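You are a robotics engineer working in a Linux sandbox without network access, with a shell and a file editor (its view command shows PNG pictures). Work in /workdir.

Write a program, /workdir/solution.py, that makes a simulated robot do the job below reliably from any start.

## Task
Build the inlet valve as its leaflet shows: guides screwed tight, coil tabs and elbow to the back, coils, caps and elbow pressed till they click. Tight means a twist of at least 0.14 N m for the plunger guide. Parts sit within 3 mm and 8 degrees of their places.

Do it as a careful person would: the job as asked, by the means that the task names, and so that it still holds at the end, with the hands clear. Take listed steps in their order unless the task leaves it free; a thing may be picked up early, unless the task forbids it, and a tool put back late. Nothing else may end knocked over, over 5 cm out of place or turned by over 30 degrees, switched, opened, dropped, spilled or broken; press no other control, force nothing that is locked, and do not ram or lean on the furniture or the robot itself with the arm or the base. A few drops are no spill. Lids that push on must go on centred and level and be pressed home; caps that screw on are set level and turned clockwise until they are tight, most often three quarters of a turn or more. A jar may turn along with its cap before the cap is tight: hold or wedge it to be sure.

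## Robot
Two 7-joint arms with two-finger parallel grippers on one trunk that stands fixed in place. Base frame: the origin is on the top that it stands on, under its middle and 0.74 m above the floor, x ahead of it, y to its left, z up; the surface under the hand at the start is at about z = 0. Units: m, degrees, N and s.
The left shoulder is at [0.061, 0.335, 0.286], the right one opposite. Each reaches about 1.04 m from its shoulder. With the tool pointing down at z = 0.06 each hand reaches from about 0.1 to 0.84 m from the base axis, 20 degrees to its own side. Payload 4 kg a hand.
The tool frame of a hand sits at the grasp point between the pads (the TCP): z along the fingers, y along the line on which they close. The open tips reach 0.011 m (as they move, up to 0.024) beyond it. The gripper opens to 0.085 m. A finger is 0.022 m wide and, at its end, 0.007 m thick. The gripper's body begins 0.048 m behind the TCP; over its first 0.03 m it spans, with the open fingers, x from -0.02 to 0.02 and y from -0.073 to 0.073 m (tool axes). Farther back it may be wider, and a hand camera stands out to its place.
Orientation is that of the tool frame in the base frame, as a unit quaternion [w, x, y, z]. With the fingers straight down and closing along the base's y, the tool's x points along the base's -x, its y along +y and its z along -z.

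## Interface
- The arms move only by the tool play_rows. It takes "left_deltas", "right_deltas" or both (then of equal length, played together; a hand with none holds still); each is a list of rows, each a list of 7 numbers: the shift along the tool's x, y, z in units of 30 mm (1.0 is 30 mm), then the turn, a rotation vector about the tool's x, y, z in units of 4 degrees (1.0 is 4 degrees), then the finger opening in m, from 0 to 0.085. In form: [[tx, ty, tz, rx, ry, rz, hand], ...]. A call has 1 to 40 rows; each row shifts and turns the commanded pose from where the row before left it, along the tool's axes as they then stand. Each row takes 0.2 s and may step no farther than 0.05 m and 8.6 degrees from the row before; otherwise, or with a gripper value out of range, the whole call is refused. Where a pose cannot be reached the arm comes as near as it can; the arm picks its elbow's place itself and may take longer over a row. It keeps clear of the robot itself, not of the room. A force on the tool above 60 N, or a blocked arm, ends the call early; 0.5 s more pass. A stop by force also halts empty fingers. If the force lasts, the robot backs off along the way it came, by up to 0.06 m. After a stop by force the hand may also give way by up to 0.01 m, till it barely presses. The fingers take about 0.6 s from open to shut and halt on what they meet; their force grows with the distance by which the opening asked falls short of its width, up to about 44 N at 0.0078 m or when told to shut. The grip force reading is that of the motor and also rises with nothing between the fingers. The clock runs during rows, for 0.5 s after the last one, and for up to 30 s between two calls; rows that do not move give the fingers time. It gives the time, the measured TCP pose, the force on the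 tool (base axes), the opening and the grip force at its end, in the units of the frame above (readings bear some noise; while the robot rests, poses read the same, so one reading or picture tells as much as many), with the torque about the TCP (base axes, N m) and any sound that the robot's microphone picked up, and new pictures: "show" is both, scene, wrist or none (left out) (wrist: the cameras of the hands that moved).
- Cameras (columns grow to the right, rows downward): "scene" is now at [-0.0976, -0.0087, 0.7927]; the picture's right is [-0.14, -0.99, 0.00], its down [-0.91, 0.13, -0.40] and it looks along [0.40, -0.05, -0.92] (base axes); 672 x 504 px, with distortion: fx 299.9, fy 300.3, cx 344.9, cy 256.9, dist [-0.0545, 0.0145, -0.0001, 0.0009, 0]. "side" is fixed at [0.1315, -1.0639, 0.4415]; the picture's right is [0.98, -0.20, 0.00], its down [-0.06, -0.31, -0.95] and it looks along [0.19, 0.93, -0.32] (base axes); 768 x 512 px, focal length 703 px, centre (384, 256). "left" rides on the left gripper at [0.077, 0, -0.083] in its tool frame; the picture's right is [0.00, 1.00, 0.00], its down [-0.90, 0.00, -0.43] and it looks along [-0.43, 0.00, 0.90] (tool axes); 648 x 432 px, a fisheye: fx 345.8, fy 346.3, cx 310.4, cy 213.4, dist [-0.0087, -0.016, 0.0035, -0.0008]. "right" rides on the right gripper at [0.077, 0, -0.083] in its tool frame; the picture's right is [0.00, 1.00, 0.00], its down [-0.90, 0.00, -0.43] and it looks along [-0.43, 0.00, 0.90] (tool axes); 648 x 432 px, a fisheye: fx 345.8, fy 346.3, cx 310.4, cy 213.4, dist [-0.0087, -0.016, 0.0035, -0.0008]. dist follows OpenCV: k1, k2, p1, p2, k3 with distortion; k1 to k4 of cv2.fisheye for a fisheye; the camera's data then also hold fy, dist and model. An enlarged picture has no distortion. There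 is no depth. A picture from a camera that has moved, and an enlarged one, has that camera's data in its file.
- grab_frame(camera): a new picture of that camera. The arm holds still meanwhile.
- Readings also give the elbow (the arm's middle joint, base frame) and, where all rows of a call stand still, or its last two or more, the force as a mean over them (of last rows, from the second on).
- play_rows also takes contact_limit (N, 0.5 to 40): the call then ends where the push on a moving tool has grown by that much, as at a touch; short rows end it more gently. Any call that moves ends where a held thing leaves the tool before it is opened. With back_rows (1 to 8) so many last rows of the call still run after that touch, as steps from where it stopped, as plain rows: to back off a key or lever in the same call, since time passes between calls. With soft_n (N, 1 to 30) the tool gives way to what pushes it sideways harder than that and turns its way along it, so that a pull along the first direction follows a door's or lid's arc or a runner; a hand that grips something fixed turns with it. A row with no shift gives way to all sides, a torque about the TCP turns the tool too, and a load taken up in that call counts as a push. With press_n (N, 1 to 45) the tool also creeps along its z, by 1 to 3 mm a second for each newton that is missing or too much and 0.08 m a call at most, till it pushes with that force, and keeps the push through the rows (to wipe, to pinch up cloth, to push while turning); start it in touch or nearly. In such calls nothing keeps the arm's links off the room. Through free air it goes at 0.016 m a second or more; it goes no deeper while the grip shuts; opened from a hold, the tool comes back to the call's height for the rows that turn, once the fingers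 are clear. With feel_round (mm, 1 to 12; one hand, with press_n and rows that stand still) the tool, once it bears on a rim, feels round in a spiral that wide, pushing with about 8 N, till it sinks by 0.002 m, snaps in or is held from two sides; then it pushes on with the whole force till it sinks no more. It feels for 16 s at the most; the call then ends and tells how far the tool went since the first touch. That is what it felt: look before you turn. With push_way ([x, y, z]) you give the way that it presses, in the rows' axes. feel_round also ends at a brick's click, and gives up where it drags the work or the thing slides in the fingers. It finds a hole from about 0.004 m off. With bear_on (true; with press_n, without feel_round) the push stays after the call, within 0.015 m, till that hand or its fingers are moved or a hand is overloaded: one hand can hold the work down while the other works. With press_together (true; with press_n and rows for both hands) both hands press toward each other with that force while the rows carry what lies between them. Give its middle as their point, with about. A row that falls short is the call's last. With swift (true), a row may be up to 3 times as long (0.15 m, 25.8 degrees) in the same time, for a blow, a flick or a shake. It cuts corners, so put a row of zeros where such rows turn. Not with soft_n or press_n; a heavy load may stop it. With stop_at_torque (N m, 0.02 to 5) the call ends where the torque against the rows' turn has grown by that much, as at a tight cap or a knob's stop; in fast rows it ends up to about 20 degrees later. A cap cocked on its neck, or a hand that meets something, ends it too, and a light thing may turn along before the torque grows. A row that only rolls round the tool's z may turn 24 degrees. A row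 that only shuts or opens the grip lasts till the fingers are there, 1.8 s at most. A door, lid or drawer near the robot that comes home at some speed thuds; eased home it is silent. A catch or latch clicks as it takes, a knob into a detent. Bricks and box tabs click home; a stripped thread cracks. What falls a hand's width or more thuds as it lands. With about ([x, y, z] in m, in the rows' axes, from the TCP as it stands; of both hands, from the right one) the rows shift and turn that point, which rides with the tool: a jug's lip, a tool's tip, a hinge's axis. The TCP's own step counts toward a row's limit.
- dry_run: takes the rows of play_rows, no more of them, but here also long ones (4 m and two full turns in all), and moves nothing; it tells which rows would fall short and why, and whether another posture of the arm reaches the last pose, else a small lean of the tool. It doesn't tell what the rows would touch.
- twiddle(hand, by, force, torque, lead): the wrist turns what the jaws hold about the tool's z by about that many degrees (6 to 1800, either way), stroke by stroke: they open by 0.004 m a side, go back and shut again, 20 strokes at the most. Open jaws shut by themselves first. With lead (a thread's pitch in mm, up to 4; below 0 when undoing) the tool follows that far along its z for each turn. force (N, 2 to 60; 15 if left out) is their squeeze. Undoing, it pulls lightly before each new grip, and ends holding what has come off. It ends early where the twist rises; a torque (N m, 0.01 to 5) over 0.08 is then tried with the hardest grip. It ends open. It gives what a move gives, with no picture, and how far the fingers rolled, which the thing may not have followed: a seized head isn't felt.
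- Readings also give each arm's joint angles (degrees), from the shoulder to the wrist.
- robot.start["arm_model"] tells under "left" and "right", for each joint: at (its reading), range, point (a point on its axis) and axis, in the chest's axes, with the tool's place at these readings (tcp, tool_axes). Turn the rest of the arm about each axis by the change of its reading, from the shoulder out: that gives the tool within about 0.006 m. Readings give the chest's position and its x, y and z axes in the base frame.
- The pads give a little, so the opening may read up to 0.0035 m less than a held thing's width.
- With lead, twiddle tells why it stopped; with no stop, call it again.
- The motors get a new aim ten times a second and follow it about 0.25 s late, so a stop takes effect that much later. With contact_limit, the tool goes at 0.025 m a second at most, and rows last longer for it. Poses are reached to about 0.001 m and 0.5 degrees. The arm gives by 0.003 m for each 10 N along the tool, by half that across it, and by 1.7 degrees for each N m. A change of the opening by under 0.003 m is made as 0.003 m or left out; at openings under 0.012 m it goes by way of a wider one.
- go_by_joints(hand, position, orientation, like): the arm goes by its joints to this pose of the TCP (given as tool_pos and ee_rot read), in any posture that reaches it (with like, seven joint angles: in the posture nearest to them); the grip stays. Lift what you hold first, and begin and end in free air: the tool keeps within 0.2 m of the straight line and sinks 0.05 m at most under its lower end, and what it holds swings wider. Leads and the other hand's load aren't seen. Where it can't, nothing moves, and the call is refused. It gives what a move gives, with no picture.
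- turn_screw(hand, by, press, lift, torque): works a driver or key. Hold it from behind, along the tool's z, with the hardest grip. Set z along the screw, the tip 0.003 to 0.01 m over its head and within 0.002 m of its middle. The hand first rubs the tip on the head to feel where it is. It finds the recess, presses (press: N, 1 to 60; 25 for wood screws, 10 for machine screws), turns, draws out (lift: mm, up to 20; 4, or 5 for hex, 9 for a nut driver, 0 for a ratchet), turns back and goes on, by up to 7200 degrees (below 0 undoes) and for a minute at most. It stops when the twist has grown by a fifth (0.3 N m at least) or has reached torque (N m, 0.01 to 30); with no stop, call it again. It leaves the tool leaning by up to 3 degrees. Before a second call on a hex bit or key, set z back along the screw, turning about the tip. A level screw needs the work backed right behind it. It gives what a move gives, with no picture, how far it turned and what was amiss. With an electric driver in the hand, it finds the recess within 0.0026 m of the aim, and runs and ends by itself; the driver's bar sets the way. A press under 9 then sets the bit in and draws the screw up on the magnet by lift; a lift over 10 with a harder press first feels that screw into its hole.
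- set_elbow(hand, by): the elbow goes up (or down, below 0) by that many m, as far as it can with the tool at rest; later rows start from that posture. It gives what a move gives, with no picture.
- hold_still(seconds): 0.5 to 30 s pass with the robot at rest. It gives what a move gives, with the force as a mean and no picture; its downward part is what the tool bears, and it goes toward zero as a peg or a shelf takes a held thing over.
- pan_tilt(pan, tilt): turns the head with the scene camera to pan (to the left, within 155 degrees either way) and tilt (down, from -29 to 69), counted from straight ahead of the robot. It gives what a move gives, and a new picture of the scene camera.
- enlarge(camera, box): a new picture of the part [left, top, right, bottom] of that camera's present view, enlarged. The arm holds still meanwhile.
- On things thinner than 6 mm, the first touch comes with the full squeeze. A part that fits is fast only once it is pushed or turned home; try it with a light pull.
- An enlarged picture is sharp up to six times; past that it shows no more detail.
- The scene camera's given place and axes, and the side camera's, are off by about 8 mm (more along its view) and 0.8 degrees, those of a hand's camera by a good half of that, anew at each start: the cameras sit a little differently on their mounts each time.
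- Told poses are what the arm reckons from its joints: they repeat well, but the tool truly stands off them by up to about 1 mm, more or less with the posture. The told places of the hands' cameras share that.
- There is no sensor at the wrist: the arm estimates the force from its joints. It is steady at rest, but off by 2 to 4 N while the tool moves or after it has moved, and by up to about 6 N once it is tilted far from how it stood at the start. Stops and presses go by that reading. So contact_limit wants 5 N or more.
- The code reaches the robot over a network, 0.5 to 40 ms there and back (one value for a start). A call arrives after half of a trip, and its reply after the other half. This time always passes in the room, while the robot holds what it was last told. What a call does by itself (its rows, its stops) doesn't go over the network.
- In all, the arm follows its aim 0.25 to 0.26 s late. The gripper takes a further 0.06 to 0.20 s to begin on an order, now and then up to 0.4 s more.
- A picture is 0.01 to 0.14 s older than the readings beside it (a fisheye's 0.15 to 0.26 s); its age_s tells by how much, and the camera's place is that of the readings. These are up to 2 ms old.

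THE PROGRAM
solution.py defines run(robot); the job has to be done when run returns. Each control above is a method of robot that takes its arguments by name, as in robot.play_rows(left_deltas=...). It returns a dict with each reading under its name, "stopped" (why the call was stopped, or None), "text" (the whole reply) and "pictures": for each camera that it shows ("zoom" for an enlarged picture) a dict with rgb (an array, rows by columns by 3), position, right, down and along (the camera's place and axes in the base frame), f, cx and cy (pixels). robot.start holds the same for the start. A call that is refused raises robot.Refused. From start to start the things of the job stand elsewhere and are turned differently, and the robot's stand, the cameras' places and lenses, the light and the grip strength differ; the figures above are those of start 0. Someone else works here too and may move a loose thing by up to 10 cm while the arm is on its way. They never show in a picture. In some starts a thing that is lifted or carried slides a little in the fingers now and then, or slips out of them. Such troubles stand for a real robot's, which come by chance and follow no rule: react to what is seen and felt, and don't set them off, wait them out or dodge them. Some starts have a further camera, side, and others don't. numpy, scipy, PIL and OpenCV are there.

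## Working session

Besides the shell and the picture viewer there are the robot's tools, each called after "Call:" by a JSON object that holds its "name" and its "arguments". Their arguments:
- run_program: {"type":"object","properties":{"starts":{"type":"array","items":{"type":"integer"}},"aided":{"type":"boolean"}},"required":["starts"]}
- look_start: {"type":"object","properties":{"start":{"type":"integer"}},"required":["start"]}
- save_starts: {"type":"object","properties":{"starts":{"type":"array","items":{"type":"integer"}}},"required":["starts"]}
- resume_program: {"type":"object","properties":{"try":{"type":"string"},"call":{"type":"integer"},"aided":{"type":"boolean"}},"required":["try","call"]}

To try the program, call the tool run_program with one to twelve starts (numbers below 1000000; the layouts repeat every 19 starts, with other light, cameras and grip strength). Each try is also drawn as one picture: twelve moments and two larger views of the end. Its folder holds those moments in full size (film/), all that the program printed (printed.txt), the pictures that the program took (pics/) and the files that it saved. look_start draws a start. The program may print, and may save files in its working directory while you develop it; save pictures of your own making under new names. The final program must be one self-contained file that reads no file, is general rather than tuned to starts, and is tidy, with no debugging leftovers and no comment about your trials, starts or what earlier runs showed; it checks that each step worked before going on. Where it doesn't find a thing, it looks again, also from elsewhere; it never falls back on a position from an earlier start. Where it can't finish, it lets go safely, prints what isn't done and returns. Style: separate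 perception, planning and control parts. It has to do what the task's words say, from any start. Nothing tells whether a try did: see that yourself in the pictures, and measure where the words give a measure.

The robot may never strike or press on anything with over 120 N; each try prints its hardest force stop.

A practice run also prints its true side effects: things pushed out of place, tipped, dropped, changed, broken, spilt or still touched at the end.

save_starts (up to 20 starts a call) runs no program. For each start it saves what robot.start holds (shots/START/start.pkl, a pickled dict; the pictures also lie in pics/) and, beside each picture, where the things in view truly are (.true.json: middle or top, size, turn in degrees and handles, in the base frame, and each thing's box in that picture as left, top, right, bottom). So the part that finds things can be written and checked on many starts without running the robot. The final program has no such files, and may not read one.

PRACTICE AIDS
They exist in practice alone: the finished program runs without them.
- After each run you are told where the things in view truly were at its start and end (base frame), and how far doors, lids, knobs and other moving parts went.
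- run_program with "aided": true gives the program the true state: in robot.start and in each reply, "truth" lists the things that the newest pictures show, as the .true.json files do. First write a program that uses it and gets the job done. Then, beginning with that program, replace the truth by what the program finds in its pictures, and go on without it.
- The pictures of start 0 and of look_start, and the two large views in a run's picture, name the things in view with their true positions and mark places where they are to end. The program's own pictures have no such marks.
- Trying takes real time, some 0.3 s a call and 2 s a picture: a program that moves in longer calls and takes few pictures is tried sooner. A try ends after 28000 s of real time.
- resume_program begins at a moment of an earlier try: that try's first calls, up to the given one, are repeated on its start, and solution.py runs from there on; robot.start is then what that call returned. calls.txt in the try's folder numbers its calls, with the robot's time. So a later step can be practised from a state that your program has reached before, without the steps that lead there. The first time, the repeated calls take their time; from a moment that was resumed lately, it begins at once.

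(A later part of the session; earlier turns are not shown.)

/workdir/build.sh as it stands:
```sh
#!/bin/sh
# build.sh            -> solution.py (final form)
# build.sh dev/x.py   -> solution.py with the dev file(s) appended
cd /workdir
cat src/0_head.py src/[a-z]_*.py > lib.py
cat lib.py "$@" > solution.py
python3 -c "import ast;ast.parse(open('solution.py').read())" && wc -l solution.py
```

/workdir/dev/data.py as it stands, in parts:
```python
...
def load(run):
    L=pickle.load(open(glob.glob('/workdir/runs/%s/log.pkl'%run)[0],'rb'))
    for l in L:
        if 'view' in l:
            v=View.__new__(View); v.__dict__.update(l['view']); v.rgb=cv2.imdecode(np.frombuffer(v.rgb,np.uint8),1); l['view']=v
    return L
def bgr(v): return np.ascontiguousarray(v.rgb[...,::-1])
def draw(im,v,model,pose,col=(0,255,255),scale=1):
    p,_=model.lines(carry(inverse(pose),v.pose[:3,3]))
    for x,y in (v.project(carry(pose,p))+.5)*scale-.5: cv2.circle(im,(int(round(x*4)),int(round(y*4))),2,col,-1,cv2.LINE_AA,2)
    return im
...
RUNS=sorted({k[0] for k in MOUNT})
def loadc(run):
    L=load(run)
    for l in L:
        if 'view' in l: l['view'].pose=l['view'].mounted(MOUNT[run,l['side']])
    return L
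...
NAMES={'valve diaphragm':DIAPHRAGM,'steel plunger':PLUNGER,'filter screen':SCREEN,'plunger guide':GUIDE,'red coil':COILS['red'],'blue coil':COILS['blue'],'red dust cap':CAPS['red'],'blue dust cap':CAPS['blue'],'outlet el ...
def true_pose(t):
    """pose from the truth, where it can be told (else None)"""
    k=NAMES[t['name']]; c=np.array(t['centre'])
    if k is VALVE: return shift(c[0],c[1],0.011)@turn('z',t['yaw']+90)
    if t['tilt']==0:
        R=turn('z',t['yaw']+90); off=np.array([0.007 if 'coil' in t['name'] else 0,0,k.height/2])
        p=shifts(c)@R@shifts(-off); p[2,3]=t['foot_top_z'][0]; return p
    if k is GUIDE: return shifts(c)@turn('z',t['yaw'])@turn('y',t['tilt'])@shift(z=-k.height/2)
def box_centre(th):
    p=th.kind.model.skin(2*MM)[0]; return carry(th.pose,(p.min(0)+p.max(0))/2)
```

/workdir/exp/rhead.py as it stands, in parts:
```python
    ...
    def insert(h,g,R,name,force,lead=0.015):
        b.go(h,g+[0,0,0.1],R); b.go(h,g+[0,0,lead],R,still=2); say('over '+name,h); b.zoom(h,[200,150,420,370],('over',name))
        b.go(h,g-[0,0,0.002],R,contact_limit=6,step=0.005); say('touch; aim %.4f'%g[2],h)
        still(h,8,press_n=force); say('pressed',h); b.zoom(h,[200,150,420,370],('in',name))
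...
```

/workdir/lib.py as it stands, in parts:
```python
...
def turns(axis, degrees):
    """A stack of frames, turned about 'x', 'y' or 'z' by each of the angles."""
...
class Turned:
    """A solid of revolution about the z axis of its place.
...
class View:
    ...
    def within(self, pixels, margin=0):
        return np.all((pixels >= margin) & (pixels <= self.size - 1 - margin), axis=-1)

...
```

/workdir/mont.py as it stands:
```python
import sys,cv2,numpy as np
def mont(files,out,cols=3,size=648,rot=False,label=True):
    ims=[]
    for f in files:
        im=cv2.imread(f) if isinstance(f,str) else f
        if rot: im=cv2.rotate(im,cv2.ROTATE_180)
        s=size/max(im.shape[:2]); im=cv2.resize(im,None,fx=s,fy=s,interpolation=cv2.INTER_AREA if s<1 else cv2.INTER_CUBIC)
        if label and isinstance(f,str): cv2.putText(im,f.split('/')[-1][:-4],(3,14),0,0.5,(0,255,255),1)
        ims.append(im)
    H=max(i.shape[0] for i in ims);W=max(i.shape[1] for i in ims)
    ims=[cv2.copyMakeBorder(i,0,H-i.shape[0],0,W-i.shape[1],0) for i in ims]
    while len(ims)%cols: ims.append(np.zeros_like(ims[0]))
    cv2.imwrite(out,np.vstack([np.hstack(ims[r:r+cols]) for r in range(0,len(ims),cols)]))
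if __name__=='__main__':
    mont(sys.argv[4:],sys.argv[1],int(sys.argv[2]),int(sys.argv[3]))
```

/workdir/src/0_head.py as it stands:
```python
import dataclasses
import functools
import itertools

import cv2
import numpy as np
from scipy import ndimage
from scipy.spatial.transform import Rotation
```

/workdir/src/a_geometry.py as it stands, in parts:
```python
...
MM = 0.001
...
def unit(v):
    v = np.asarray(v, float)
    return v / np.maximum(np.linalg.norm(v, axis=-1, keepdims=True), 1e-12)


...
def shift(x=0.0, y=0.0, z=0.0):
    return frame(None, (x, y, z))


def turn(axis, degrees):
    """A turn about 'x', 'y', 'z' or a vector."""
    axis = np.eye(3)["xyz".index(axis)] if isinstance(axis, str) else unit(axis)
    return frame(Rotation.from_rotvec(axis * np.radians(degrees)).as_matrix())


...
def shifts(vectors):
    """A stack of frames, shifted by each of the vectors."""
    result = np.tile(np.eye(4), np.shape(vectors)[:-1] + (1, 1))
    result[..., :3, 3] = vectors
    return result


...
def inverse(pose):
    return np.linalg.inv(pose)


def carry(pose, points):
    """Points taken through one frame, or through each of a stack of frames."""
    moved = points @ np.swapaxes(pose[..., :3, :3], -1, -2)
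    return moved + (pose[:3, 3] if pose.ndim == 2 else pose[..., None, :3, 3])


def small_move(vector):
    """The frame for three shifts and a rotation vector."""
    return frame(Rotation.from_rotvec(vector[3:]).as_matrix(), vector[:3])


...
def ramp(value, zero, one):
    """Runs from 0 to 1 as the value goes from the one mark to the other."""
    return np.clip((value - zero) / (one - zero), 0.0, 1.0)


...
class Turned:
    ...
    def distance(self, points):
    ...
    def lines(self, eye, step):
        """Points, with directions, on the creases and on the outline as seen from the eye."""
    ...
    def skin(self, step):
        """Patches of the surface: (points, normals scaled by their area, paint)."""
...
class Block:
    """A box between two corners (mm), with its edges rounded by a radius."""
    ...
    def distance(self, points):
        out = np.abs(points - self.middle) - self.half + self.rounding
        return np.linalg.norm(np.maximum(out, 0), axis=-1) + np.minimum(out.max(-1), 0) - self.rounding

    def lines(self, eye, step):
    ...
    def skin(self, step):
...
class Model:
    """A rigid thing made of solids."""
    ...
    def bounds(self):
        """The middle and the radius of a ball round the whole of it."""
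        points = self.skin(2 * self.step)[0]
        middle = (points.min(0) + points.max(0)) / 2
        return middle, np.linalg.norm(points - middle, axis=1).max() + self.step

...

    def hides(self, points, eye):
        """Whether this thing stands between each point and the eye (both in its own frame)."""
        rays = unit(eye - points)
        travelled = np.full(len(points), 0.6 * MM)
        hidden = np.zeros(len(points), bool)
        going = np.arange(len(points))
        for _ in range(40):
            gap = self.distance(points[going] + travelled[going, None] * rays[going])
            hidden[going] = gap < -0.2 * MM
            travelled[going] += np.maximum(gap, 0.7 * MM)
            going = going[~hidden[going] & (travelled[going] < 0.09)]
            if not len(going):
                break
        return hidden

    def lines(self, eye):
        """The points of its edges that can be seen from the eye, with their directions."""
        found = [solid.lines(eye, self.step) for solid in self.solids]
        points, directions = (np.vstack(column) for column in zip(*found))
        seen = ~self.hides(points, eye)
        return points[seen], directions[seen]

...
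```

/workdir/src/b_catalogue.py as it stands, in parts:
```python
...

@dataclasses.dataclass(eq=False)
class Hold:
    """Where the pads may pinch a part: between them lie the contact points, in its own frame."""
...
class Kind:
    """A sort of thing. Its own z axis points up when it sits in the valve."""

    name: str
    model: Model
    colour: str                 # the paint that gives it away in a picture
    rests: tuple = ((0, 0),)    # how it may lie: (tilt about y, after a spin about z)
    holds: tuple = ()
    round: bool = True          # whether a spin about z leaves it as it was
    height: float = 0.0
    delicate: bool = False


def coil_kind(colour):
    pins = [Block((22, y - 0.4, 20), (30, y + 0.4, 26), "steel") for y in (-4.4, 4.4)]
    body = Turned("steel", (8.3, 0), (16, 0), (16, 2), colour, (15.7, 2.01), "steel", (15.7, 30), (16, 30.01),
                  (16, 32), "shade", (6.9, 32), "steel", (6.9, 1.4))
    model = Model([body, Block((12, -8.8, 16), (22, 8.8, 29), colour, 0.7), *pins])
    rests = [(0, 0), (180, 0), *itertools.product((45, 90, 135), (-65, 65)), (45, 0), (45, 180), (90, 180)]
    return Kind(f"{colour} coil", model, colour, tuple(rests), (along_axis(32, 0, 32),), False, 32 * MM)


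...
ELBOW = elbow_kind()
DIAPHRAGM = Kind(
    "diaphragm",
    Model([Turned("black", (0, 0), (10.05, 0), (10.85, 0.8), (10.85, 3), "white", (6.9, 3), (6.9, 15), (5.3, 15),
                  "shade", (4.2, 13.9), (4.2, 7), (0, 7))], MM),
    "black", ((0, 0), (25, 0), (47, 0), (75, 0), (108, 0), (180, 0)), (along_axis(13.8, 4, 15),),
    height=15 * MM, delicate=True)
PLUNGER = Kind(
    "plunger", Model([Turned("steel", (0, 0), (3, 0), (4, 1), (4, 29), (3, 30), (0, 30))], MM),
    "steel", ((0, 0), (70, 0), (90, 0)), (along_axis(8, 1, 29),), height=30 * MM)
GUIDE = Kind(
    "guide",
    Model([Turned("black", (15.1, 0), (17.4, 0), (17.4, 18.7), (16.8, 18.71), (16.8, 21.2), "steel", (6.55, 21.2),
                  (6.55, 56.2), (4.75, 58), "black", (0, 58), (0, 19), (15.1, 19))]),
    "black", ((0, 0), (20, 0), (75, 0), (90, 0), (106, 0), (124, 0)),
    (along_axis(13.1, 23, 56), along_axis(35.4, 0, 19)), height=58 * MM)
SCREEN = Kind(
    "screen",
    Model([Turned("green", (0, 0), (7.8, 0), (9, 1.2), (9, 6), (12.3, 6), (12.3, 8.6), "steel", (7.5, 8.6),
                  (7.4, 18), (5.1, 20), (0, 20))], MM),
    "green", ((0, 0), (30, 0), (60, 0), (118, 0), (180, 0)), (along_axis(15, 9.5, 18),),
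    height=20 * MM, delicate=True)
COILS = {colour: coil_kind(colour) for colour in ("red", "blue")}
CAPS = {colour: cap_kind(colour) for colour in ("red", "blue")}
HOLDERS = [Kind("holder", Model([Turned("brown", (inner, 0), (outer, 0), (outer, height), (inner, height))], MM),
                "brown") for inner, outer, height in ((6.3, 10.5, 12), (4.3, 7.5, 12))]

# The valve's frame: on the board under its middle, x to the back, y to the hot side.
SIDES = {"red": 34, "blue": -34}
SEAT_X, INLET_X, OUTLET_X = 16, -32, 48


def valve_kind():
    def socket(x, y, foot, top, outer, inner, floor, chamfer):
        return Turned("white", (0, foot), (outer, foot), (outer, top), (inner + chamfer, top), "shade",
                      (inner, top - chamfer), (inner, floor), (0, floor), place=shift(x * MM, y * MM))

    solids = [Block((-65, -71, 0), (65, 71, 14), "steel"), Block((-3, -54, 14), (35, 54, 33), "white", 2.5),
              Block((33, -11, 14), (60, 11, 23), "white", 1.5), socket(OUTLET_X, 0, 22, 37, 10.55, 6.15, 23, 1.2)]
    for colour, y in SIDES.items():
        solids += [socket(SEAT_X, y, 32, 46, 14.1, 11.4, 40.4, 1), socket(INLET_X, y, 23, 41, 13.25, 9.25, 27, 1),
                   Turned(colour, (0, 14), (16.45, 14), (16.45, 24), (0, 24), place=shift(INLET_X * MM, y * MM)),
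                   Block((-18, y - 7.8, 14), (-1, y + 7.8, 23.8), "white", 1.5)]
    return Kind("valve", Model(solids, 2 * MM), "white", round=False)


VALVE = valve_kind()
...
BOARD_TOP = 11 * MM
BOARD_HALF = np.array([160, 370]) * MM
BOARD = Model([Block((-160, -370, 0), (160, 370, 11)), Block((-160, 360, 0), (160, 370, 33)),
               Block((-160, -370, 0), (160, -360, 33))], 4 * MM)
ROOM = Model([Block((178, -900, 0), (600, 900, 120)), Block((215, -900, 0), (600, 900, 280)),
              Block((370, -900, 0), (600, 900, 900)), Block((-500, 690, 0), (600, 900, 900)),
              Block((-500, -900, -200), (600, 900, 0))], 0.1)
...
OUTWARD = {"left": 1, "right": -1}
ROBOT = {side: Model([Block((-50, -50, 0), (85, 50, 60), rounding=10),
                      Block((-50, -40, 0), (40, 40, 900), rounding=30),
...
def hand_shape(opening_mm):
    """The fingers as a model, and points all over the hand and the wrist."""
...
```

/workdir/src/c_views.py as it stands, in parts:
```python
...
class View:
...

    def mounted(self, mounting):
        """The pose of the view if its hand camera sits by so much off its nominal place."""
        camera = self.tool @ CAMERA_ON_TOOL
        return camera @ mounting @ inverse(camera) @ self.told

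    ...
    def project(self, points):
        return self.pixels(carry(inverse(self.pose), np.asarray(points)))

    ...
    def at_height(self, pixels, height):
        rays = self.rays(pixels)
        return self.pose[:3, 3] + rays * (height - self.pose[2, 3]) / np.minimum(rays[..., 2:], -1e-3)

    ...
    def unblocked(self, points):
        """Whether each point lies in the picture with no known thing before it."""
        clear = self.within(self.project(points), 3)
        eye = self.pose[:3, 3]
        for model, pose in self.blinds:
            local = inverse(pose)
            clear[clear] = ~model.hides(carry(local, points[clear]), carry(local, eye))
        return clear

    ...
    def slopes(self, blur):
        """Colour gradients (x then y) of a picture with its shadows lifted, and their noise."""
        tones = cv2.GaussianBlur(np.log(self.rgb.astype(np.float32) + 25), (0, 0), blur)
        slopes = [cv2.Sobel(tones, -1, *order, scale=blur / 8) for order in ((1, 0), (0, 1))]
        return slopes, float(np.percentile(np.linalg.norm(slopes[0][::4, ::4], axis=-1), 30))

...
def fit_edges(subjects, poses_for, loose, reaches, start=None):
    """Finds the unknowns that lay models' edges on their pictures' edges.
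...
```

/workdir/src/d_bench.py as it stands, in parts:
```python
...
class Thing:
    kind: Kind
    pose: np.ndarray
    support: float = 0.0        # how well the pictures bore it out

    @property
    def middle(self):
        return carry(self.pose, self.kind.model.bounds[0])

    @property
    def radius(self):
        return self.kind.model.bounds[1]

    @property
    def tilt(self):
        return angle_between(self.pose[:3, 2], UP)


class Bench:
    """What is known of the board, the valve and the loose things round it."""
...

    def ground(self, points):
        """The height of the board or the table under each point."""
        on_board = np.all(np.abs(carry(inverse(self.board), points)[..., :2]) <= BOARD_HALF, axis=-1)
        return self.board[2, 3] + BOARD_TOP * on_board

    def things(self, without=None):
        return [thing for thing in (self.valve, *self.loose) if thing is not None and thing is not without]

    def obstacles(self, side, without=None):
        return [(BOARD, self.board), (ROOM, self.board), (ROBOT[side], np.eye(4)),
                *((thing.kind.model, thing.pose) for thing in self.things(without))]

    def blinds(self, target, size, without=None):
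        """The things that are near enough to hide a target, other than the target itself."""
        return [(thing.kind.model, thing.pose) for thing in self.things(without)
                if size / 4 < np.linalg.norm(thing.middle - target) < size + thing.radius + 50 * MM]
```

```bash
cd /workdir; python3 - <<'E'
p='/workdir/src/a_geometry.py'; s=open(p).read()
old=s[s.index("    def hides(self, points, eye):"):s.index("    def lines(self, eye):\n        \"\"\"The points of its")]
new='''    def hides(self, points, eye):
        """Whether this thing stands between each point and the eye (both in its own frame)."""
        middle, radius = self.bounds
        rays = unit(eye - points)
        nearest = np.sum((middle - points) * rays, axis=1)
        depth = np.sqrt(np.maximum(radius ** 2 - np.sum((middle - points) ** 2, axis=1) + nearest ** 2, 0))
        travelled = np.maximum(nearest - depth, 0.6 * MM)
        end = np.minimum(nearest + depth, np.linalg.norm(eye - points, axis=1))
        hidden = np.zeros(len(points), bool)
        going = np.flatnonzero(travelled < end)
        for _ in range(40):
            if not len(going):
                break
            gap = self.distance(points[going] + travelled[going, None] * rays[going])
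            hidden[going] = gap < -0.2 * MM
            travelled[going] += np.maximum(gap, 0.7 * MM)
            going = going[~hidden[going] & (travelled[going] < end[going])]
        return hidden

'''
s=s.replace(old,new); open(p,'w').write(s)
p='/workdir/src/b_catalogue.py'; s=open(p).read()
s=s.replace("Block((-160, 360, 0), (160, 370, 33))","Block((-160, 358, 0), (160, 370, 33))").replace("Block((-160, -370, 0), (160, -360, 33))","Block((-160, -370, 0), (160, -358, 33))")
s=s.replace("Block((178, -900, 0)","Block((168, -900, 0)")
open(p,'w').write(s)
p='/workdir/src/d_bench.py'; s=open(p).read()
old=s[s.index("    def ground("):s.index("    def things(")]
new='''    def ground(self, points):
        """The height of the table, the board or the valve's plate under each point, edges aside."""
        height = np.zeros(points.shape[:-1])
        levels = [(self.board, BOARD_HALF, BOARD_TOP)]
        if self.valve:
            levels.append((self.valve.pose, PLATE_HALF, PLATE_TOP))
        for pose, half, top in levels:
            over = np.all(np.abs(carry(inverse(pose), points)[..., :2]) <= half - 2.5 * MM, axis=-1)
            height[over] = pose[2, 3] + top
        return height

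    def gap_under(self, kind, pose):
        points = carry(pose, kind.model.skin(2 * MM)[0])
        return np.min(points[:, 2] - self.ground(points))

'''
s=s.replace(old,new); open(p,'w').write(s)
p='/workdir/src/b_catalogue.py'; s=open(p).read()
s=s.replace("SEAT_X, INLET_X, OUTLET_X = 16, -32, 48\n","SEAT_X, INLET_X, OUTLET_X = 16, -32, 48\nPLATE_HALF, PLATE_TOP = np.array([65, 71]) * MM, 14 * MM\n")
s=s.replace('return Kind("valve", Model(solids, 2 * MM), "white", round=False)','return Kind("valve", Model(solids, 2 * MM), "red", round=False)')
open(p,'w').write(s)
E
cat > src/d_spotting.py <<'E'


# Each paint as ranges of brightness, red over green and green over blue, in logarithms against
# the board's grey; then what it costs to find something else where that paint should be.
PAINTS = {
    "red": ((-9, 9), (0.48, 9), (-0.3, 0.35), 1.0),
    "blue": ((-9, 9), (-9, -0.04), (-9, -0.22), 1.0),
    "green": ((-9, 9), (-9, -0.2), (0.1, 9), 1.0),
    "yellow": ((-9, 9), (0.05, 0.6), (0.62, 9), 1.0),
    "brown": ((-1.2, 9), (0.2, 0.48), (0.15, 0.62), 1.0),
    "black": ((-9, -0.55), (-0.14, 0.14), (-0.14, 0.2), 0.7),
    "white": ((0.1, 9), (-0.03, 0.1), (0.035, 0.2), 0.3),
    "steel": ((-1.4, 9), (-0.1, 0.1), (-0.1, 0.13), 0.25),
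}
EDGE_WAYS = 8           # edges are sorted into so many directions
EDGE_WORTH = 3 * MM     # an edge counts as much as a strip of paint this wide


@functools.lru_cache(maxsize=None)
def aspect(model, direction):
    """What shows of a model from afar: points on its paints and edges, as (point, way, paint, worth)."""
    middle, radius = model.bounds
    eye = middle + 0.3 * unit(direction)
    points, normals, paints = model.skin(round(radius / 8, 3))
    areas = np.sum(normals * unit(eye - points), axis=1)
    seen = (areas > 0) & np.isin(paints, list(PAINTS))
    seen[seen] = ~model.hides(points[seen], eye)
    every = max(1, round(radius / 9 / model.step))
    edges, ways = (column[::every] for column in model.lines(eye))
    lengths = every * model.step * np.linalg.norm(np.cross(ways, unit(direction)), axis=1)
    return (np.vstack([points[seen], edges]), np.vstack([0 * points[seen], ways]),
            np.array([list(PAINTS).index(paint) for paint in paints[seen]] + [-1] * len(edges)),
            np.concatenate([areas[seen], EDGE_WORTH * lengths]))


class Clues:
    """Coarse maps of how much each spot of a view speaks for each paint and each direction of edge."""

    CELL, BORDER = 0.9 * MM, 110

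    def __init__(self, view, grey):
        self.view = view
        self.shrink = self.CELL * view.focal / np.linalg.norm(view.at_height(view.size / 2, 0.02) - view.eye)
        size = np.rint(view.size / self.shrink).astype(int)
        self.shrink = view.size / size
        tones = np.log(cv2.resize(view.rgb.astype(np.float32), size, interpolation=cv2.INTER_AREA) + 8) - grey
        features = tones.mean(-1), tones[..., 0] - tones[..., 1], tones[..., 1] - tones[..., 2]
        maps, self.paints = [], {}
        for paint, (*ranges, cost) in PAINTS.items():
            match = np.prod([ramp(feature, low - soft, low + soft) * ramp(feature, high + soft, high - soft)
                             for feature, (low, high), soft in zip(features, ranges, (0.2, 0.04, 0.04))], axis=0)
            usual = ramp(cv2.blur(match, (91, 91)), 0.15, 0.7)
            self.paints[paint] = match * (1 - usual)
            maps.append(self.paints[paint] - cost * (1 - match))
        maps += self.edge_maps(size)
        self.maps = np.pad(np.array(maps, np.float32), ((0, 0), (self.BORDER,) * 2, (self.BORDER,) * 2))

    def edge_maps(self, size):
        (slope_x, slope_y), noise = self.view.slopes(max(1.1, round(0.35 * self.shrink[0], 1)))
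        xx, yy, xy = (np.sum(a * b, axis=-1) for a, b in ((slope_x, slope_x), (slope_y, slope_y), (slope_x, slope_y)))
        power, way = np.hypot(xx - yy, 2 * xy), np.arctan2(2 * xy, xx - yy)
        strength = power / (power + (0.02 + 3 * noise) ** 2)
        spread = np.ones((int(2 * self.shrink[0]) | 1,) * 2, np.uint8)
        maps = []
        for angle in np.arange(EDGE_WAYS) * 2 * np.pi / EDGE_WAYS:
            along = cv2.dilate(strength * np.maximum(np.cos(way - np.float32(angle)), 0) ** 2, spread)
            along = cv2.resize(along, size, interpolation=cv2.INTER_AREA)
            maps.append(along - cv2.blur(along, (25, 25)) - 0.15)
        return maps

    def places(self, pixels):
        """Indices into the flattened first map."""
        spots = np.floor((pixels + 0.5) / self.shrink).astype(int) + self.BORDER
        return spots[..., 1] * self.maps.shape[2] + spots[..., 0]

    def stencil(self, model, pose):
        """The places in the maps that speak for a model at a pose, and what each is worth."""
        direction = unit(carry(inverse(pose), self.view.eye) - model.bounds[0])
        points, ways, paints, worth = aspect(model, tuple(np.rint(4 * direction)))
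        in_camera = inverse(self.view.pose) @ pose
        pixels = self.view.pixels(carry(in_camera, points))
        run = self.view.pixels(carry(in_camera, points + 1e-4 * ways)) - pixels
        way = np.rint(np.arctan2(-run[:, 0], run[:, 1]) / np.pi * EDGE_WAYS).astype(int) % EDGE_WAYS
        layers = np.where(paints < 0, len(PAINTS) + way, paints)
        return layers * self.maps[0].size + self.places(pixels), worth, paints

    def weigh(self, kind, pose):
        """All that speaks for a thing (as an area), and the share of its own colour that is there."""
        places, worth, paints = self.stencil(kind.model, pose)
        found = self.maps.take(places, mode="clip")
        own = paints == list(PAINTS).index(kind.colour)
        return found @ worth, np.maximum(found[own], 0) @ worth[own] / max(worth[own].sum(), 1e-9)

    def leads(self, kind):
        """Pixels at which a thing of this kind may have its middle."""
        radius = kind.model.bounds[1]
        every = int(np.clip(radius / 12 / self.CELL, 1, 5))
        rows, columns = np.mgrid[:self.paints["red"].shape[0]:every, :self.paints["red"].shape[1]:every]
        likely = np.ones(rows.shape, bool)
        if kind.colour != "steel":
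            span = int(1.4 * radius / self.CELL) | 1
            likely = cv2.blur(self.paints[kind.colour], (span, span))[::every, ::every] > kind.least_colour
        return (np.stack([columns[likely], rows[likely]], 1) + 0.5) * self.shrink - 0.5

    def guesses(self, kind, pixels):
        """For leads that lie close together: the best (score, rotation, pixel) for each way of lying."""
        view, middle = self.view, kind.model.bounds[0]
        centre = pixels.mean(0)
        origin, offsets = view.at_height(centre, 0.02), self.places(pixels) - self.places(centre)
        for tilt, spin in kind.rests:
            best = (-np.inf,)
            for yaw in kind.yaws(tilt):
                rotation = turn("z", yaw) @ turn("y", tilt) @ turn("z", spin)
                places, worth, _ = self.stencil(kind.model, shifts(origin) @ rotation @ shifts(-middle))
                scores = self.maps.take(offsets[:, None] + places, mode="clip") @ worth.astype(np.float32)
                if scores.max() > best[0]:
                    best = scores.max(), rotation, pixels[scores.argmax()]
            yield best


def board_grey(view, bench):
    """The board's tone in a view, or None if too little of it shows."""
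    pixels = np.stack(np.meshgrid(*(np.arange(8, n, 16) for n in view.size)), -1).reshape(-1, 2)
    pixels = pixels[bench.ground(view.at_height(pixels, BOARD_TOP)) == BOARD_TOP]
    tones = np.log(view.rgb[pixels[:, 1], pixels[:, 0]].astype(np.float32) + 8)
    tones = tones[np.ptp(tones, axis=1) < 0.25] if len(tones) else tones
    return np.median(tones, axis=0) if len(tones) > 200 else None


def rested(bench, kind, pose, eye):
    """The pose, slid along the line of sight until the thing touches the ground."""
    ray = carry(pose, kind.model.bounds[0]) - eye
    for _ in range(3):
        pose = shifts(-bench.gap_under(kind, pose) * ray / ray[2]) @ pose
    return pose


def fit_thing(kind, pose, views, reaches, standing):
    """A thing fitted to the edges in the views; one that is standing keeps its height and tilt."""
    middle = carry(pose, kind.model.bounds[0])

    def placed(unknowns):
        return shifts(middle) @ small_move(unknowns) @ shifts(-middle) @ pose

    cameras = [inverse(view.pose) for view in views]
    loose = (4 * MM, 4 * MM, 0.05 * MM, 1e-3, 1e-3, 0.3) if standing else (4 * MM, 4 * MM, 2 * MM, 0.2, 0.2, 0.2)
    unknowns, support = fit_edges([(view, kind.model) for view in views],
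                                  lambda u: [camera @ placed(u) for camera in cameras], loose, np.array(reaches) * MM)
    return Thing(kind, placed(unknowns), support.min())


def spot(clues, bench, kind, taken):
    """The things of one kind that a view shows, leaving out the room that others have taken."""
    view, (middle, radius) = clues.view, kind.model.bounds
    pixels = clues.leads(kind)
    spots = view.at_height(pixels, 0.0)
    spots = view.at_height(pixels, bench.ground(spots)[:, None] + radius / 2)
    free = view.unblocked(spots)
    for model, pose in [(ROOM, bench.board), (FEET, np.eye(4))]:
        free[free] = model.distance(carry(inverse(pose), spots[free])) > 2 * MM
    for thing in taken:
        local = inverse(thing.pose)
        free[free] = ~thing.kind.model.hides(carry(local, view.at_height(pixels[free], 0.0)), carry(local, view.eye))
    pixels = pixels[free]
    cells = (pixels / clues.shrink // 64).astype(int) @ (1, 100)
    guesses = [guess for cell in np.unique(cells) for guess in clues.guesses(kind, pixels[cells == cell])]
    guesses = sorted((guess for guess in guesses if guess[0] > kind.least_score), key=lambda guess: -guess[0])
    found = []
    while guesses and len(found) < 4:
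        near = [np.linalg.norm(view.at_height(np.array([pixel, guesses[0][2]]), 0.02).T @ (1, -1)) < radius
                for _, _, pixel in guesses]
        rivals = []
        for score, rotation, pixel in list(itertools.compress(guesses, near))[:3]:
            pose = rested(bench, kind, shifts(view.at_height(pixel, 0.02)) @ rotation @ shifts(-middle), view.eye)
            standing = abs(rotation[2, 2]) > 0.99
            thing = fit_thing(kind, pose, [view], (radius / MM / 6 if not standing else 2.5, 2, 1), standing)
            thing.pose = rested(bench, kind, thing.pose, view.eye)
            thing.score, thing.colour = clues.weigh(kind, thing.pose)
            thing.guess = score
            rivals.append(thing)
        found.append(max(rivals, key=lambda thing: thing.score))
        guesses = [guess for guess, used in zip(guesses, near) if not used]
    return found
E
python3 - <<'E'
p='/workdir/src/c_views.py'; s=open(p).read()
s=s.replace('''    def mounted(self, mounting):''','''    @property
    def eye(self):
        return self.pose[:3, 3]

    def mounted(self, mounting):''').replace("        eye = self.pose[:3, 3]\n","").replace("carry(local, eye))","carry(local, self.eye))")
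s=s.replace("return self.pose[:3, 3] + rays * (height - self.pose[2, 3])","return self.eye + rays * (height - self.eye[2])")
open(p,'w').write(s)
p='/workdir/src/b_catalogue.py'; s=open(p).read()
s=s.replace('''    delicate: bool = False
''','''    delicate: bool = False
    least_colour: float = 0.08
    least_score: float = 40e-6

    def yaws(self, tilt):
        if self.round and tilt % 180 == 0:
            return [0]
        return range(0, 360, 15)
''')
old=s[s.index("ROBOT = {side"):s.index("@dataclasses.dataclass(eq=False)\nclass Step")]
new='''FEET = Model([Block((-50, -50, -20), (85, 50, 60), rounding=10), Block((-50, -40, 0), (40, 40, 900), rounding=30),
              *(Block((12, y - 48, -50), (108, y + 48, 340), rounding=47) for y in (-330, 330))], 0.05)
ROBOT = {side: Model([*FEET.solids, Block((0, -sign * 280, 210), (420, -sign * 580, 800), rounding=80)], 0.05)
         for side, sign in OUTWARD.items()}


'''
s=s.replace(old,new)
open(p,'w').write(s)
E
sh build.sh; cat > dev/t_spot.py <<'E'
import sys; sys.path.insert(0,'dev')
from data import *
import collections
KINDS=[VALVE,ELBOW,*COILS.values(),*CAPS.values(),SCREEN,*HOLDERS,GUIDE,DIAPHRAGM,PLUNGER]
rows=[]; tm=collections.Counter()
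for r in sys.argv[1:] or RUNS:
    L=loadc(r); T=L[0]['truth']; b=[t for t in T if 'board' in t['name']][0]['centre']
    bench=Bench(shift(b[0],b[1])); valve=Thing(VALVE,true_pose([t for t in T if t['name']=='valve body'][0]))
    for i,l in enumerate([l for l in L if l['tag']=='tile']):
        v=l['view']; v.blinds=[(hand_shape(85)[0],v.tool)]
        t0=time.time(); clues=Clues(v,board_grey(v,bench)); tm['clues']+=time.time()-t0
        for k in KINDS:
            t0=time.time(); bench.valve=None if k is VALVE else valve
            for th in spot(clues,bench,k,[] if k is VALVE else [valve]):
                c=box_centre(th); best=min([t for t in T if t['name'] in NAMES],key=lambda t:np.linalg.norm(c-t['centre']))
                d=np.linalg.norm(c-best['centre'])
                rows.append(dict(run=r,tile=i,kind=k.name,pose=th.pose,d=d,near=best['name'],ok=NAMES[best['name']] is k and d<0.008,tilt=th.tilt,ttilt=best['tilt'],sup=th.support,score=th.score*1e6,guess=th.guess*1e6,col=th.colour,px=v.project(th.middle),tc=best['centre']))
            tm[k.name]+=time.time()-t0
pickle.dump(rows,open('dev/spots.pkl','wb')); print({k:round(x,1) for k,x in tm.items()})
for k in dict.fromkeys(x.name for x in KINDS):
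    for ok in (True,False):
        R=[x for x in rows if x['kind']==k and x['ok']==ok]
        if R: print('%-10s %-5s %3d'%(k,ok,len(R)),*[f+str(np.percentile([x[f] for x in R],[0,10,50,90,100]).round(2 if f in('sup','col') else 0)) for f in('sup','col','score','guess')])
E
python3 dev/t_spot.py 018_start9 019_start23
```

```text
1141 solution.py
{'clues': 1.0, 'valve': 1.2, 'elbow': 1.4, 'red coil': 5.6, 'blue coil': 4.8, 'red cap': 1.3, 'blue cap': 1.1, 'screen': 1.3, 'holder': 5.7, 'guide': 5.0, 'diaphragm': 9.0, 'plunger': 29.2}
elbow      True    3 sup[0.48 0.48 0.5  0.53 0.54] col[0.84 0.85 0.89 0.9  0.9 ] score[767. 785. 858. 917. 932.] guess[629. 652. 743. 769. 775.]
red coil   True    3 sup[0.56 0.57 0.59 0.63 0.64] col[0.66 0.69 0.8  0.96 1.  ] score[1152. 1154. 1164. 1224. 1239.] guess[1095. 1096. 1101. 1109. 1111.]
red coil   False   8 sup[0.1  0.14 0.23 0.41 0.42] col[0.34 0.49 0.76 0.92 0.98] score[  3. 123. 743. 822. 859.] guess[ 42. 152. 685. 863. 871.]
blue coil  True    3 sup[0.58 0.59 0.66 0.69 0.69] col[0.79 0.82 0.93 0.97 0.98] score[658. 670. 716. 780. 796.] guess[517. 522. 542. 690. 727.]
blue coil  False   6 sup[0.14 0.15 0.22 0.29 0.3 ] col[0.28 0.3  0.47 0.86 0.9 ] score[-110.    8.  273.  776.  872.] guess[ 83.  92. 272. 814. 913.]
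red cap    True    5 sup[0.37 0.45 0.59 0.73 0.73] col[0.63 0.68 0.86 0.93 0.95] score[ 578.  769. 1067. 1162. 1177.] guess[ 489.  616. 1028. 1116. 1144.]
blue cap   True    2 sup[0.31 0.34 0.46 0.58 0.61] col[0.94 0.95 0.95 0.96 0.96] score[1095. 1119. 1214. 1309. 1332.] guess[1088. 1111. 1206. 1301. 1325.]
blue cap   False   1 sup[0.41 0.41 0.41 0.41 0.41] col[0.49 0.49 0.49 0.49 0.49] score[485. 485. 485. 485. 485.] guess[467. 467. 467. 467. 467.]
screen     True    9 sup[0.5  0.54 0.59 0.66 0.67] col[0.6  0.82 0.9  0.96 0.99] score[236. 324. 418. 472. 493.] guess[225. 324. 420. 481. 488.]
holder     False  77 sup[0.06 0.09 0.15 0.32 0.59] col[0.13 0.29 0.48 0.65 0.84] score[ -4.  45.  99. 208. 360.] guess[ 40.  53. 102. 213. 321.]
guide      True    2 sup[0.33 0.35 0.4  0.45 0.46] col[0.55 0.57 0.66 0.74 0.76] score[ 672.  727.  946. 1165. 1219.] guess[676. 702. 804. 906. 932.]
guide      False  35 sup[0.03 0.05 0.17 0.32 0.41] col[0.   0.08 0.25 0.53 0.69] score[-244.   16.  190.  333.  840.] guess[ 40.  59. 171. 375. 975.]
diaphragm  True    9 sup[0.59 0.6  0.64 0.66 0.66] col[0.46 0.55 0.79 0.87 0.9 ] score[236. 331. 472. 537. 578.] guess[211. 304. 401. 537. 580.]
diaphragm  False  52 sup[0.09 0.2  0.26 0.4  0.53] col[0.   0.16 0.44 0.77 0.95] score[ 25.  63. 137. 261. 382.] guess[ 43.  66. 139. 238. 368.]
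plunger    True    5 sup[0.48 0.48 0.53 0.63 0.64] col[0.   0.   0.   0.31 0.31] score[ 71.  73.  80. 116. 138.] guess[ 70.  73.  83. 119. 140.]
plunger    False  59 sup[0.11 0.19 0.28 0.45 0.57] col[0.   0.23 0.45 0.72 0.89] score[ 19.  43.  94. 174. 208.] guess[ 43.  58. 110. 171. 225.]
```

```bash
cd /workdir; python3 - <<'E'
import sys; sys.path.insert(0,'dev')
from data import *
from scipy.optimize import minimize
R=pickle.load(open('dev/spots.pkl','rb')); ims=[]
for r in ('018_start9','019_start23'):
  L=loadc(r); V=[l['view'] for l in L if 'view' in l]; b=[t for t in L[0]['truth'] if 'board' in t['name']][0]['centre']
  H=[x for x in R if x['run']==r and x['kind']=='holder' and x['sup']>0.3 and x['d']>0.015]
  seen=[]
  for x in sorted(H,key=lambda x:-x['sup']):
    p=x['pose'][:3,3]
    if any(np.linalg.norm(p-q)<0.01 for q in seen): continue
    seen.append(p); Vs=[v for v in V if v.within(v.project(p),40)]
    def f(u):
        m=Model([Turned((u[0],0),(u[1],0),(u[1],u[2]),(u[0],u[2]))],MM)
        return -np.mean([fit_thing(Kind('h',m,'brown'),shift(p[0],p[1],.011),[v],(2.5,1.2,0.8),True).support for v in Vs])
    best=min(((f((i,i+w,h)),i,i+w,h) for i in (4.3,4.7,5.2,6.3,6.8) for w in (3.5,4,4.5) for h in (8,10,12,14)))
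    print(r,(p-b)[:2],len(Vs),best)
    m=Model([Turned((best[1],0),(best[2],0),(best[2],best[3]),(best[1],best[3]))],MM)
    v=min(Vs,key=lambda v:np.linalg.norm(v.eye-p)/v.focal); th=fit_thing(Kind('h',m,'brown'),shift(p[0],p[1],.011),[v],(2.5,1.2,0.8),True)
    c=v.project(th.middle).astype(int); h=int(0.018*v.focal/np.linalg.norm(v.eye-p)); k=3
    im=cv2.resize(bgr(v),None,fx=k,fy=k); draw(im,v,m,th.pose,scale=k); ims.append(im[max(0,c[1]-h)*k:(c[1]+h)*k,max(0,c[0]-h)*k:(c[0]+h)*k])
mont(ims,'pics/a.png',6,300)
E
```

```text
018_start9 [0.0196 0.1371] 3 (np.float64(-0.7408561888752341), 6.8, 10.8, 14)
018_start9 [-0.1132 -0.1226] 2 (np.float64(-0.5301707311620348), 4.7, 8.7, 10)
018_start9 [-0.0507  0.1853] 4 (np.float64(-0.7379503602186769), 4.7, 8.7, 8)
019_start23 [0.0189 0.1407] 2 (np.float64(-0.7905746725860641), 6.8, 10.8, 14)
019_start23 [-0.1144 -0.123 ] 4 (np.float64(-0.6190825067875605), 4.7, 8.7, 8)
019_start23 [-0.0532  0.1857] 3 (np.float64(-0.574081584865317), 4.7, 8.7, 10)
```

View /workdir/pics/a.png

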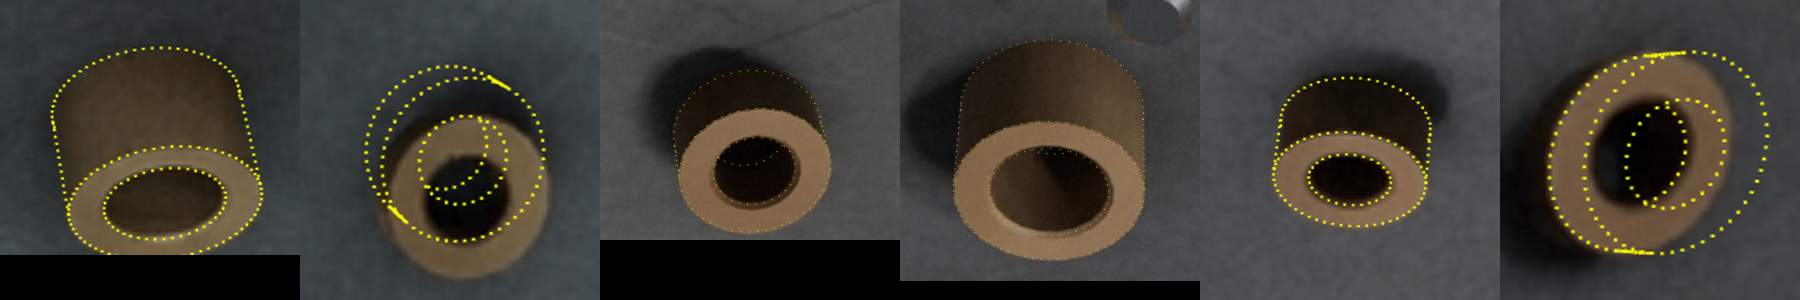

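```bash
cd /workdir; python3 - <<'E'
p='/workdir/src/b_catalogue.py'; s=open(p).read()
s=s.replace("((6.3, 10.5, 12), (4.3, 7.5, 12))","((6.8, 10.8, 14), (4.7, 8.7, 8))")
old=s[s.index("    least_colour: float"):s.index("def coil_kind")]
s=s.replace(old,"\n\n")
s=s.replace('"steel", ((0, 0), (70, 0), (90, 0))','"steel", ((0, 0), (90, 0))')
s=s.replace('''"black", ((0, 0), (20, 0), (75, 0), (90, 0), (106, 0), (124, 0)),''','''"black", ((0, 0), (25, 0), (85, 0), (106, 0), (126, 0)),''')
s=s.replace('''


@dataclasses.dataclass(eq=False)
class Hold''','''

@dataclasses.dataclass(eq=False)
class Hold''')
s=s.replace("# The valve's frame:","LOOSE_KINDS = [ELBOW, *COILS.values(), *CAPS.values(), SCREEN, *HOLDERS, GUIDE, DIAPHRAGM, PLUNGER]\n\n# The valve's frame:")
open(p,'w').write(s)

p='/workdir/src/d_spotting.py'; s=open(p).read()
old=s[s.index("        maps, self.paints = [], {}"):s.index("        maps += self.edge_maps(size)")]
new='''        maps, self.paints = [], {}
        for paint, (*ranges, cost) in PAINTS.items():
            match = np.prod([ramp(feature, low - soft, low + soft) * ramp(feature, high + soft, high - soft)
                             for feature, (low, high), soft in zip(features, ranges, (0.2, 0.04, 0.04))], axis=0)
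            self.paints[paint] = match * ramp(cv2.blur(match, (91, 91)), 0.7, 0.15)
            if paint == "steel":        # it mirrors what is round it, but never quite
                levels = np.clip(features[0] * 50 + 128, 0, 255).astype(np.uint8)
                odd = ramp(np.abs(levels.astype(np.float32) - cv2.medianBlur(levels, 31)), 4, 20)
                self.paints[paint] = np.maximum(0.5 * odd, match * cv2.medianBlur(np.uint8(match < 0.5), 31))
            maps.append(self.paints[paint] - cost * (1 - match))
'''
s=s.replace(old,new)
old=s[s.index("    def weigh(self"):s.index("def board_grey")]
new='''    def weigh(self, thing):
        """All that speaks for a thing (as an area), and that as a share of all that could."""
        places, worth = self.stencil(thing.kind.model, thing.pose)
        score = self.maps.take(places, mode="clip") @ worth
        return score, score / worth.sum()

    def leads(self, kind):
        """Pixels at which a thing of this kind may have its middle."""
        radius = kind.model.bounds[1]
        every, span = int(np.clip(radius / 11 / self.CELL, 1, 5)), int(1.2 * radius / self.CELL) | 1
        rows, columns = np.nonzero(cv2.blur(self.paints[kind.colour], (span, span))[::every, ::every] > 0.07)
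        return (every * np.stack([columns, rows], 1) + 0.5) * self.shrink - 0.5

    def guesses(self, kind, rests, pixels):
        """For each cluster of leads and each way of lying: the best (score, kind, rotation, pixel)."""
        view, (middle, radius) = self.view, kind.model.bounds
        while len(pixels):
            centre = pixels[0]
            for _ in range(3):
                near = np.abs(pixels - centre).max(1) <= radius / self.CELL * self.shrink[0]
                centre = pixels[near].mean(0)
            cluster, pixels = pixels[near], pixels[~near]
            origin, offsets = view.at_height(centre, 0.02), self.places(cluster) - self.places(centre)
            for tilt, spin in rests:
                tries = []
                for yaw in [0] if kind.round and tilt % 180 == 0 else range(0, 360, 15):
                    rotation = turns("z", yaw) @ turns("y", tilt) @ turns("z", spin)
                    places, worth = self.stencil(kind.model, shifts(origin) @ rotation @ shifts(-middle))
                    scores = self.maps.take(offsets[:, None] + places, mode="clip") @ worth.astype(np.float32)
                    if scores.max() > 0.12 * worth.sum():
                        tries.append((scores.max(), kind, rotation, cluster[scores.argmax()]))
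                yield from sorted(tries, key=lambda guess: -guess[0])[:1]


'''
s=s.replace(old,new).replace("self.places(pixels), worth, paints","self.places(pixels), worth")
s=s[:s.index("def spot(")]
s+='''def open_leads(clues, bench, kind, known):
    """The leads for a kind that point at free room on the table."""
    view, pixels = clues.view, clues.leads(kind)
    floor = view.at_height(pixels, bench.ground(view.at_height(pixels, BOARD_TOP))[:, None] + 3 * MM)
    free = view.unblocked(floor)
    for model, pose in ((ROOM, bench.board), (FEET, np.eye(4)), *((t.kind.model, t.pose) for t in known)):
        local = inverse(pose)
        free[free] = ~model.hides(carry(local, floor[free]), carry(local, view.eye))
    return pixels[free]


def examine(clues, bench, kind, rotation, pixel):
    """Fits one guess to the view."""
    view, (middle, radius) = clues.view, kind.model.bounds
    standing = abs(rotation[2, 2]) > 0.99
    pose = rested(bench, kind, shifts(view.at_height(pixel, 0.02)) @ rotation @ shifts(-middle), view.eye)
    thing = fit_thing(kind, pose, [view], (max(radius / MM / (15 if standing else 6), 2.5), 2, 1), standing)
    thing.pose = rested(bench, kind, thing.pose, view.eye)
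    thing.score, thing.share = clues.weigh(thing)
    return thing


def spot(clues, bench, kinds, known):
    """The things of these kinds that a view shows besides the known ones."""
    view, found = clues.view, []
    for colour, standing in itertools.product(dict.fromkeys(kind.colour for kind in kinds), (True, False)):
        guesses = [guess for kind in kinds if kind.colour == colour for guess in clues.guesses(
            kind, [rest for rest in kind.rests if (rest[0] == 0) == standing],
            open_leads(clues, bench, kind, known + [thing for thing in found if thing.sure]))]
        guesses.sort(key=lambda guess: -guess[0])
        for _ in range(6):
            if not guesses:
                break
            reach = guesses[0][1].model.bounds[1] / clues.CELL * clues.shrink[0]
            near = [np.linalg.norm(guess[3] - guesses[0][3]) < reach for guess in guesses]
            rivals = [examine(clues, bench, *guess[1:]) for guess in list(itertools.compress(guesses, near))[:3]]
            guesses = [guess for guess, used in zip(guesses, near) if not used]
            best = max(rivals, key=lambda thing: thing.score)
            clashes = [thing for thing in found if thing.clashes(best)]
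            if (best.credible and shows_whole(view, best) and not any(thing.clashes(best) for thing in known)
                    and best.score > sum(thing.score for thing in clashes)):
                found = [thing for thing in found if thing not in clashes] + [best]
    return found


def shows_whole(view, thing):
    points = carry(thing.pose, thing.kind.model.skin(round(thing.radius / 4, 3))[0])
    return view.unblocked(points).mean() > 0.9
'''
open(p,'w').write(s)
p='/workdir/src/d_bench.py'; s=open(p).read()
s=s.replace('''    support: float = 0.0        # how well the pictures bore it out
''','''    support: float = 0.0        # the share of its edges that the pictures bore out
    score: float = 0.0          # all that spoke for it, as an area
    share: float = 0.0          # that as a share of all that could have

    @property
    def credible(self):
        return self.support > 0.25 and self.share > 0.15

    @property
    def sure(self):
        return self.support > 0.5 and self.share > 0.35

    def clashes(self, other):
        """Whether the two would take up the same room."""
        if np.linalg.norm(self.middle - other.middle) > self.radius + other.radius:
            return False
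        small, large = sorted((self, other), key=lambda thing: thing.radius)
        points = carry(inverse(large.pose) @ small.pose, small.kind.model.skin(2 * MM)[0])
        return (np.mean(large.kind.model.distance(points) < -0.5 * MM) > 0.08
                or np.linalg.norm(self.middle - other.middle) < small.radius / 2)
''')
open(p,'w').write(s)
p='/workdir/dev/t_spot.py'; s=open(p).read()
old=s[s.index("        for k in KINDS:"):s.index("pickle.dump")]
new='''        t0=time.time(); bench.valve=None; F=spot(clues,bench,[VALVE],[]); tm['valve']+=time.time()-t0
        t0=time.time(); bench.valve=valve; F+=spot(clues,bench,LOOSE_KINDS,[valve]); tm['parts']+=time.time()-t0
        for th in F:
            k=th.kind; c=box_centre(th); best=min([t for t in T if t['name'] in NAMES],key=lambda t:np.linalg.norm(c-t['centre']))
            d=np.linalg.norm(c-best['centre']); ok=NAMES[best['name']] is k and d<0.008
            if k.name=='holder': ok=min(np.linalg.norm(c[:2]-b[:2]-h) for h in ((.019,.139),(-.114,-.123),(-.052,.186)))<0.006
            rows.append(dict(run=r,tile=i,kind=k.name,K=KINDS.index(k),pose=th.pose,d=d,near=best['name'],ok=ok,tilt=th.tilt,ttilt=best['tilt'],sup=th.support,score=th.score*1e6,share=th.share,px=v.project(th.middle),tc=best['centre']))
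    for t in T:
        if t['name'] in NAMES and not any(x['ok'] and x['run']==r and x['tc']==t['centre'] and x['kind']!='holder' for x in rows): print('MISSED',r,t['name'],t['centre'],t['tilt'])
'''
s=s.replace(old,new).replace("2 if f in('sup','col') else 0)) for f in('sup','col','score','guess')","2 if f in('sup','share') else 0)) for f in('sup','share','score')")
open(p,'w').write(s)
E
sh build.sh; python3 dev/t_spot.py 018_start9 019_start23
```

```text
1174 solution.py
MISSED 018_start9 valve body [0.271, 0.02, 0.034] 0
MISSED 019_start23 valve body [0.271, -0.08, 0.034] 0
{'clues': 1.1, 'valve': 1.0, 'parts': 93.6}
elbow      True    3 sup[0.48 0.48 0.5  0.53 0.54] share[0.5  0.5  0.54 0.55 0.55] score[767. 786. 861. 913. 926.]
red coil   True    3 sup[0.56 0.57 0.59 0.63 0.64] share[0.48 0.48 0.49 0.55 0.57] score[1139. 1155. 1219. 1247. 1254.]
blue coil  True    3 sup[0.58 0.59 0.66 0.69 0.69] share[0.36 0.37 0.42 0.43 0.43] score[ 848.  851.  861. 1045. 1090.]
red cap    True    4 sup[0.57 0.58 0.66 0.73 0.73] share[0.58 0.6  0.67 0.71 0.73] score[1055. 1058. 1103. 1165. 1177.]
blue cap   True    2 sup[0.6  0.6  0.6  0.61 0.61] share[0.72 0.72 0.74 0.76 0.77] score[1095. 1117. 1208. 1298. 1320.]
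screen     True    8 sup[0.5  0.53 0.58 0.66 0.67] share[0.38 0.38 0.42 0.46 0.47] score[411. 425. 484. 535. 550.]
holder     True   12 sup[0.72 0.73 0.76 0.79 0.81] share[0.16 0.24 0.47 0.58 0.6 ] score[ 94. 158. 305. 352. 377.]
guide      True    4 sup[0.34 0.38 0.46 0.51 0.53] share[0.28 0.29 0.37 0.48 0.5 ] score[ 691.  718.  923. 1194. 1249.]
guide      False   1 sup[0.27 0.27 0.27 0.27 0.27] share[0.3 0.3 0.3 0.3 0.3] score[729. 729. 729. 729. 729.]
diaphragm  True    9 sup[0.59 0.6  0.61 0.65 0.66] share[0.33 0.38 0.49 0.52 0.54] score[236. 331. 454. 538. 578.]
diaphragm  False   7 sup[0.28 0.28 0.31 0.42 0.58] share[0.15 0.15 0.16 0.19 0.2 ] score[103. 109. 134. 159. 167.]
plunger    True    5 sup[0.34 0.37 0.47 0.63 0.69] share[0.22 0.23 0.31 0.37 0.4 ] score[ 70.  74.  99. 185. 213.]
plunger    False  46 sup[0.25 0.27 0.34 0.48 0.57] share[0.15 0.17 0.22 0.28 0.37] score[ 48.  60. 102. 143. 191.]
```

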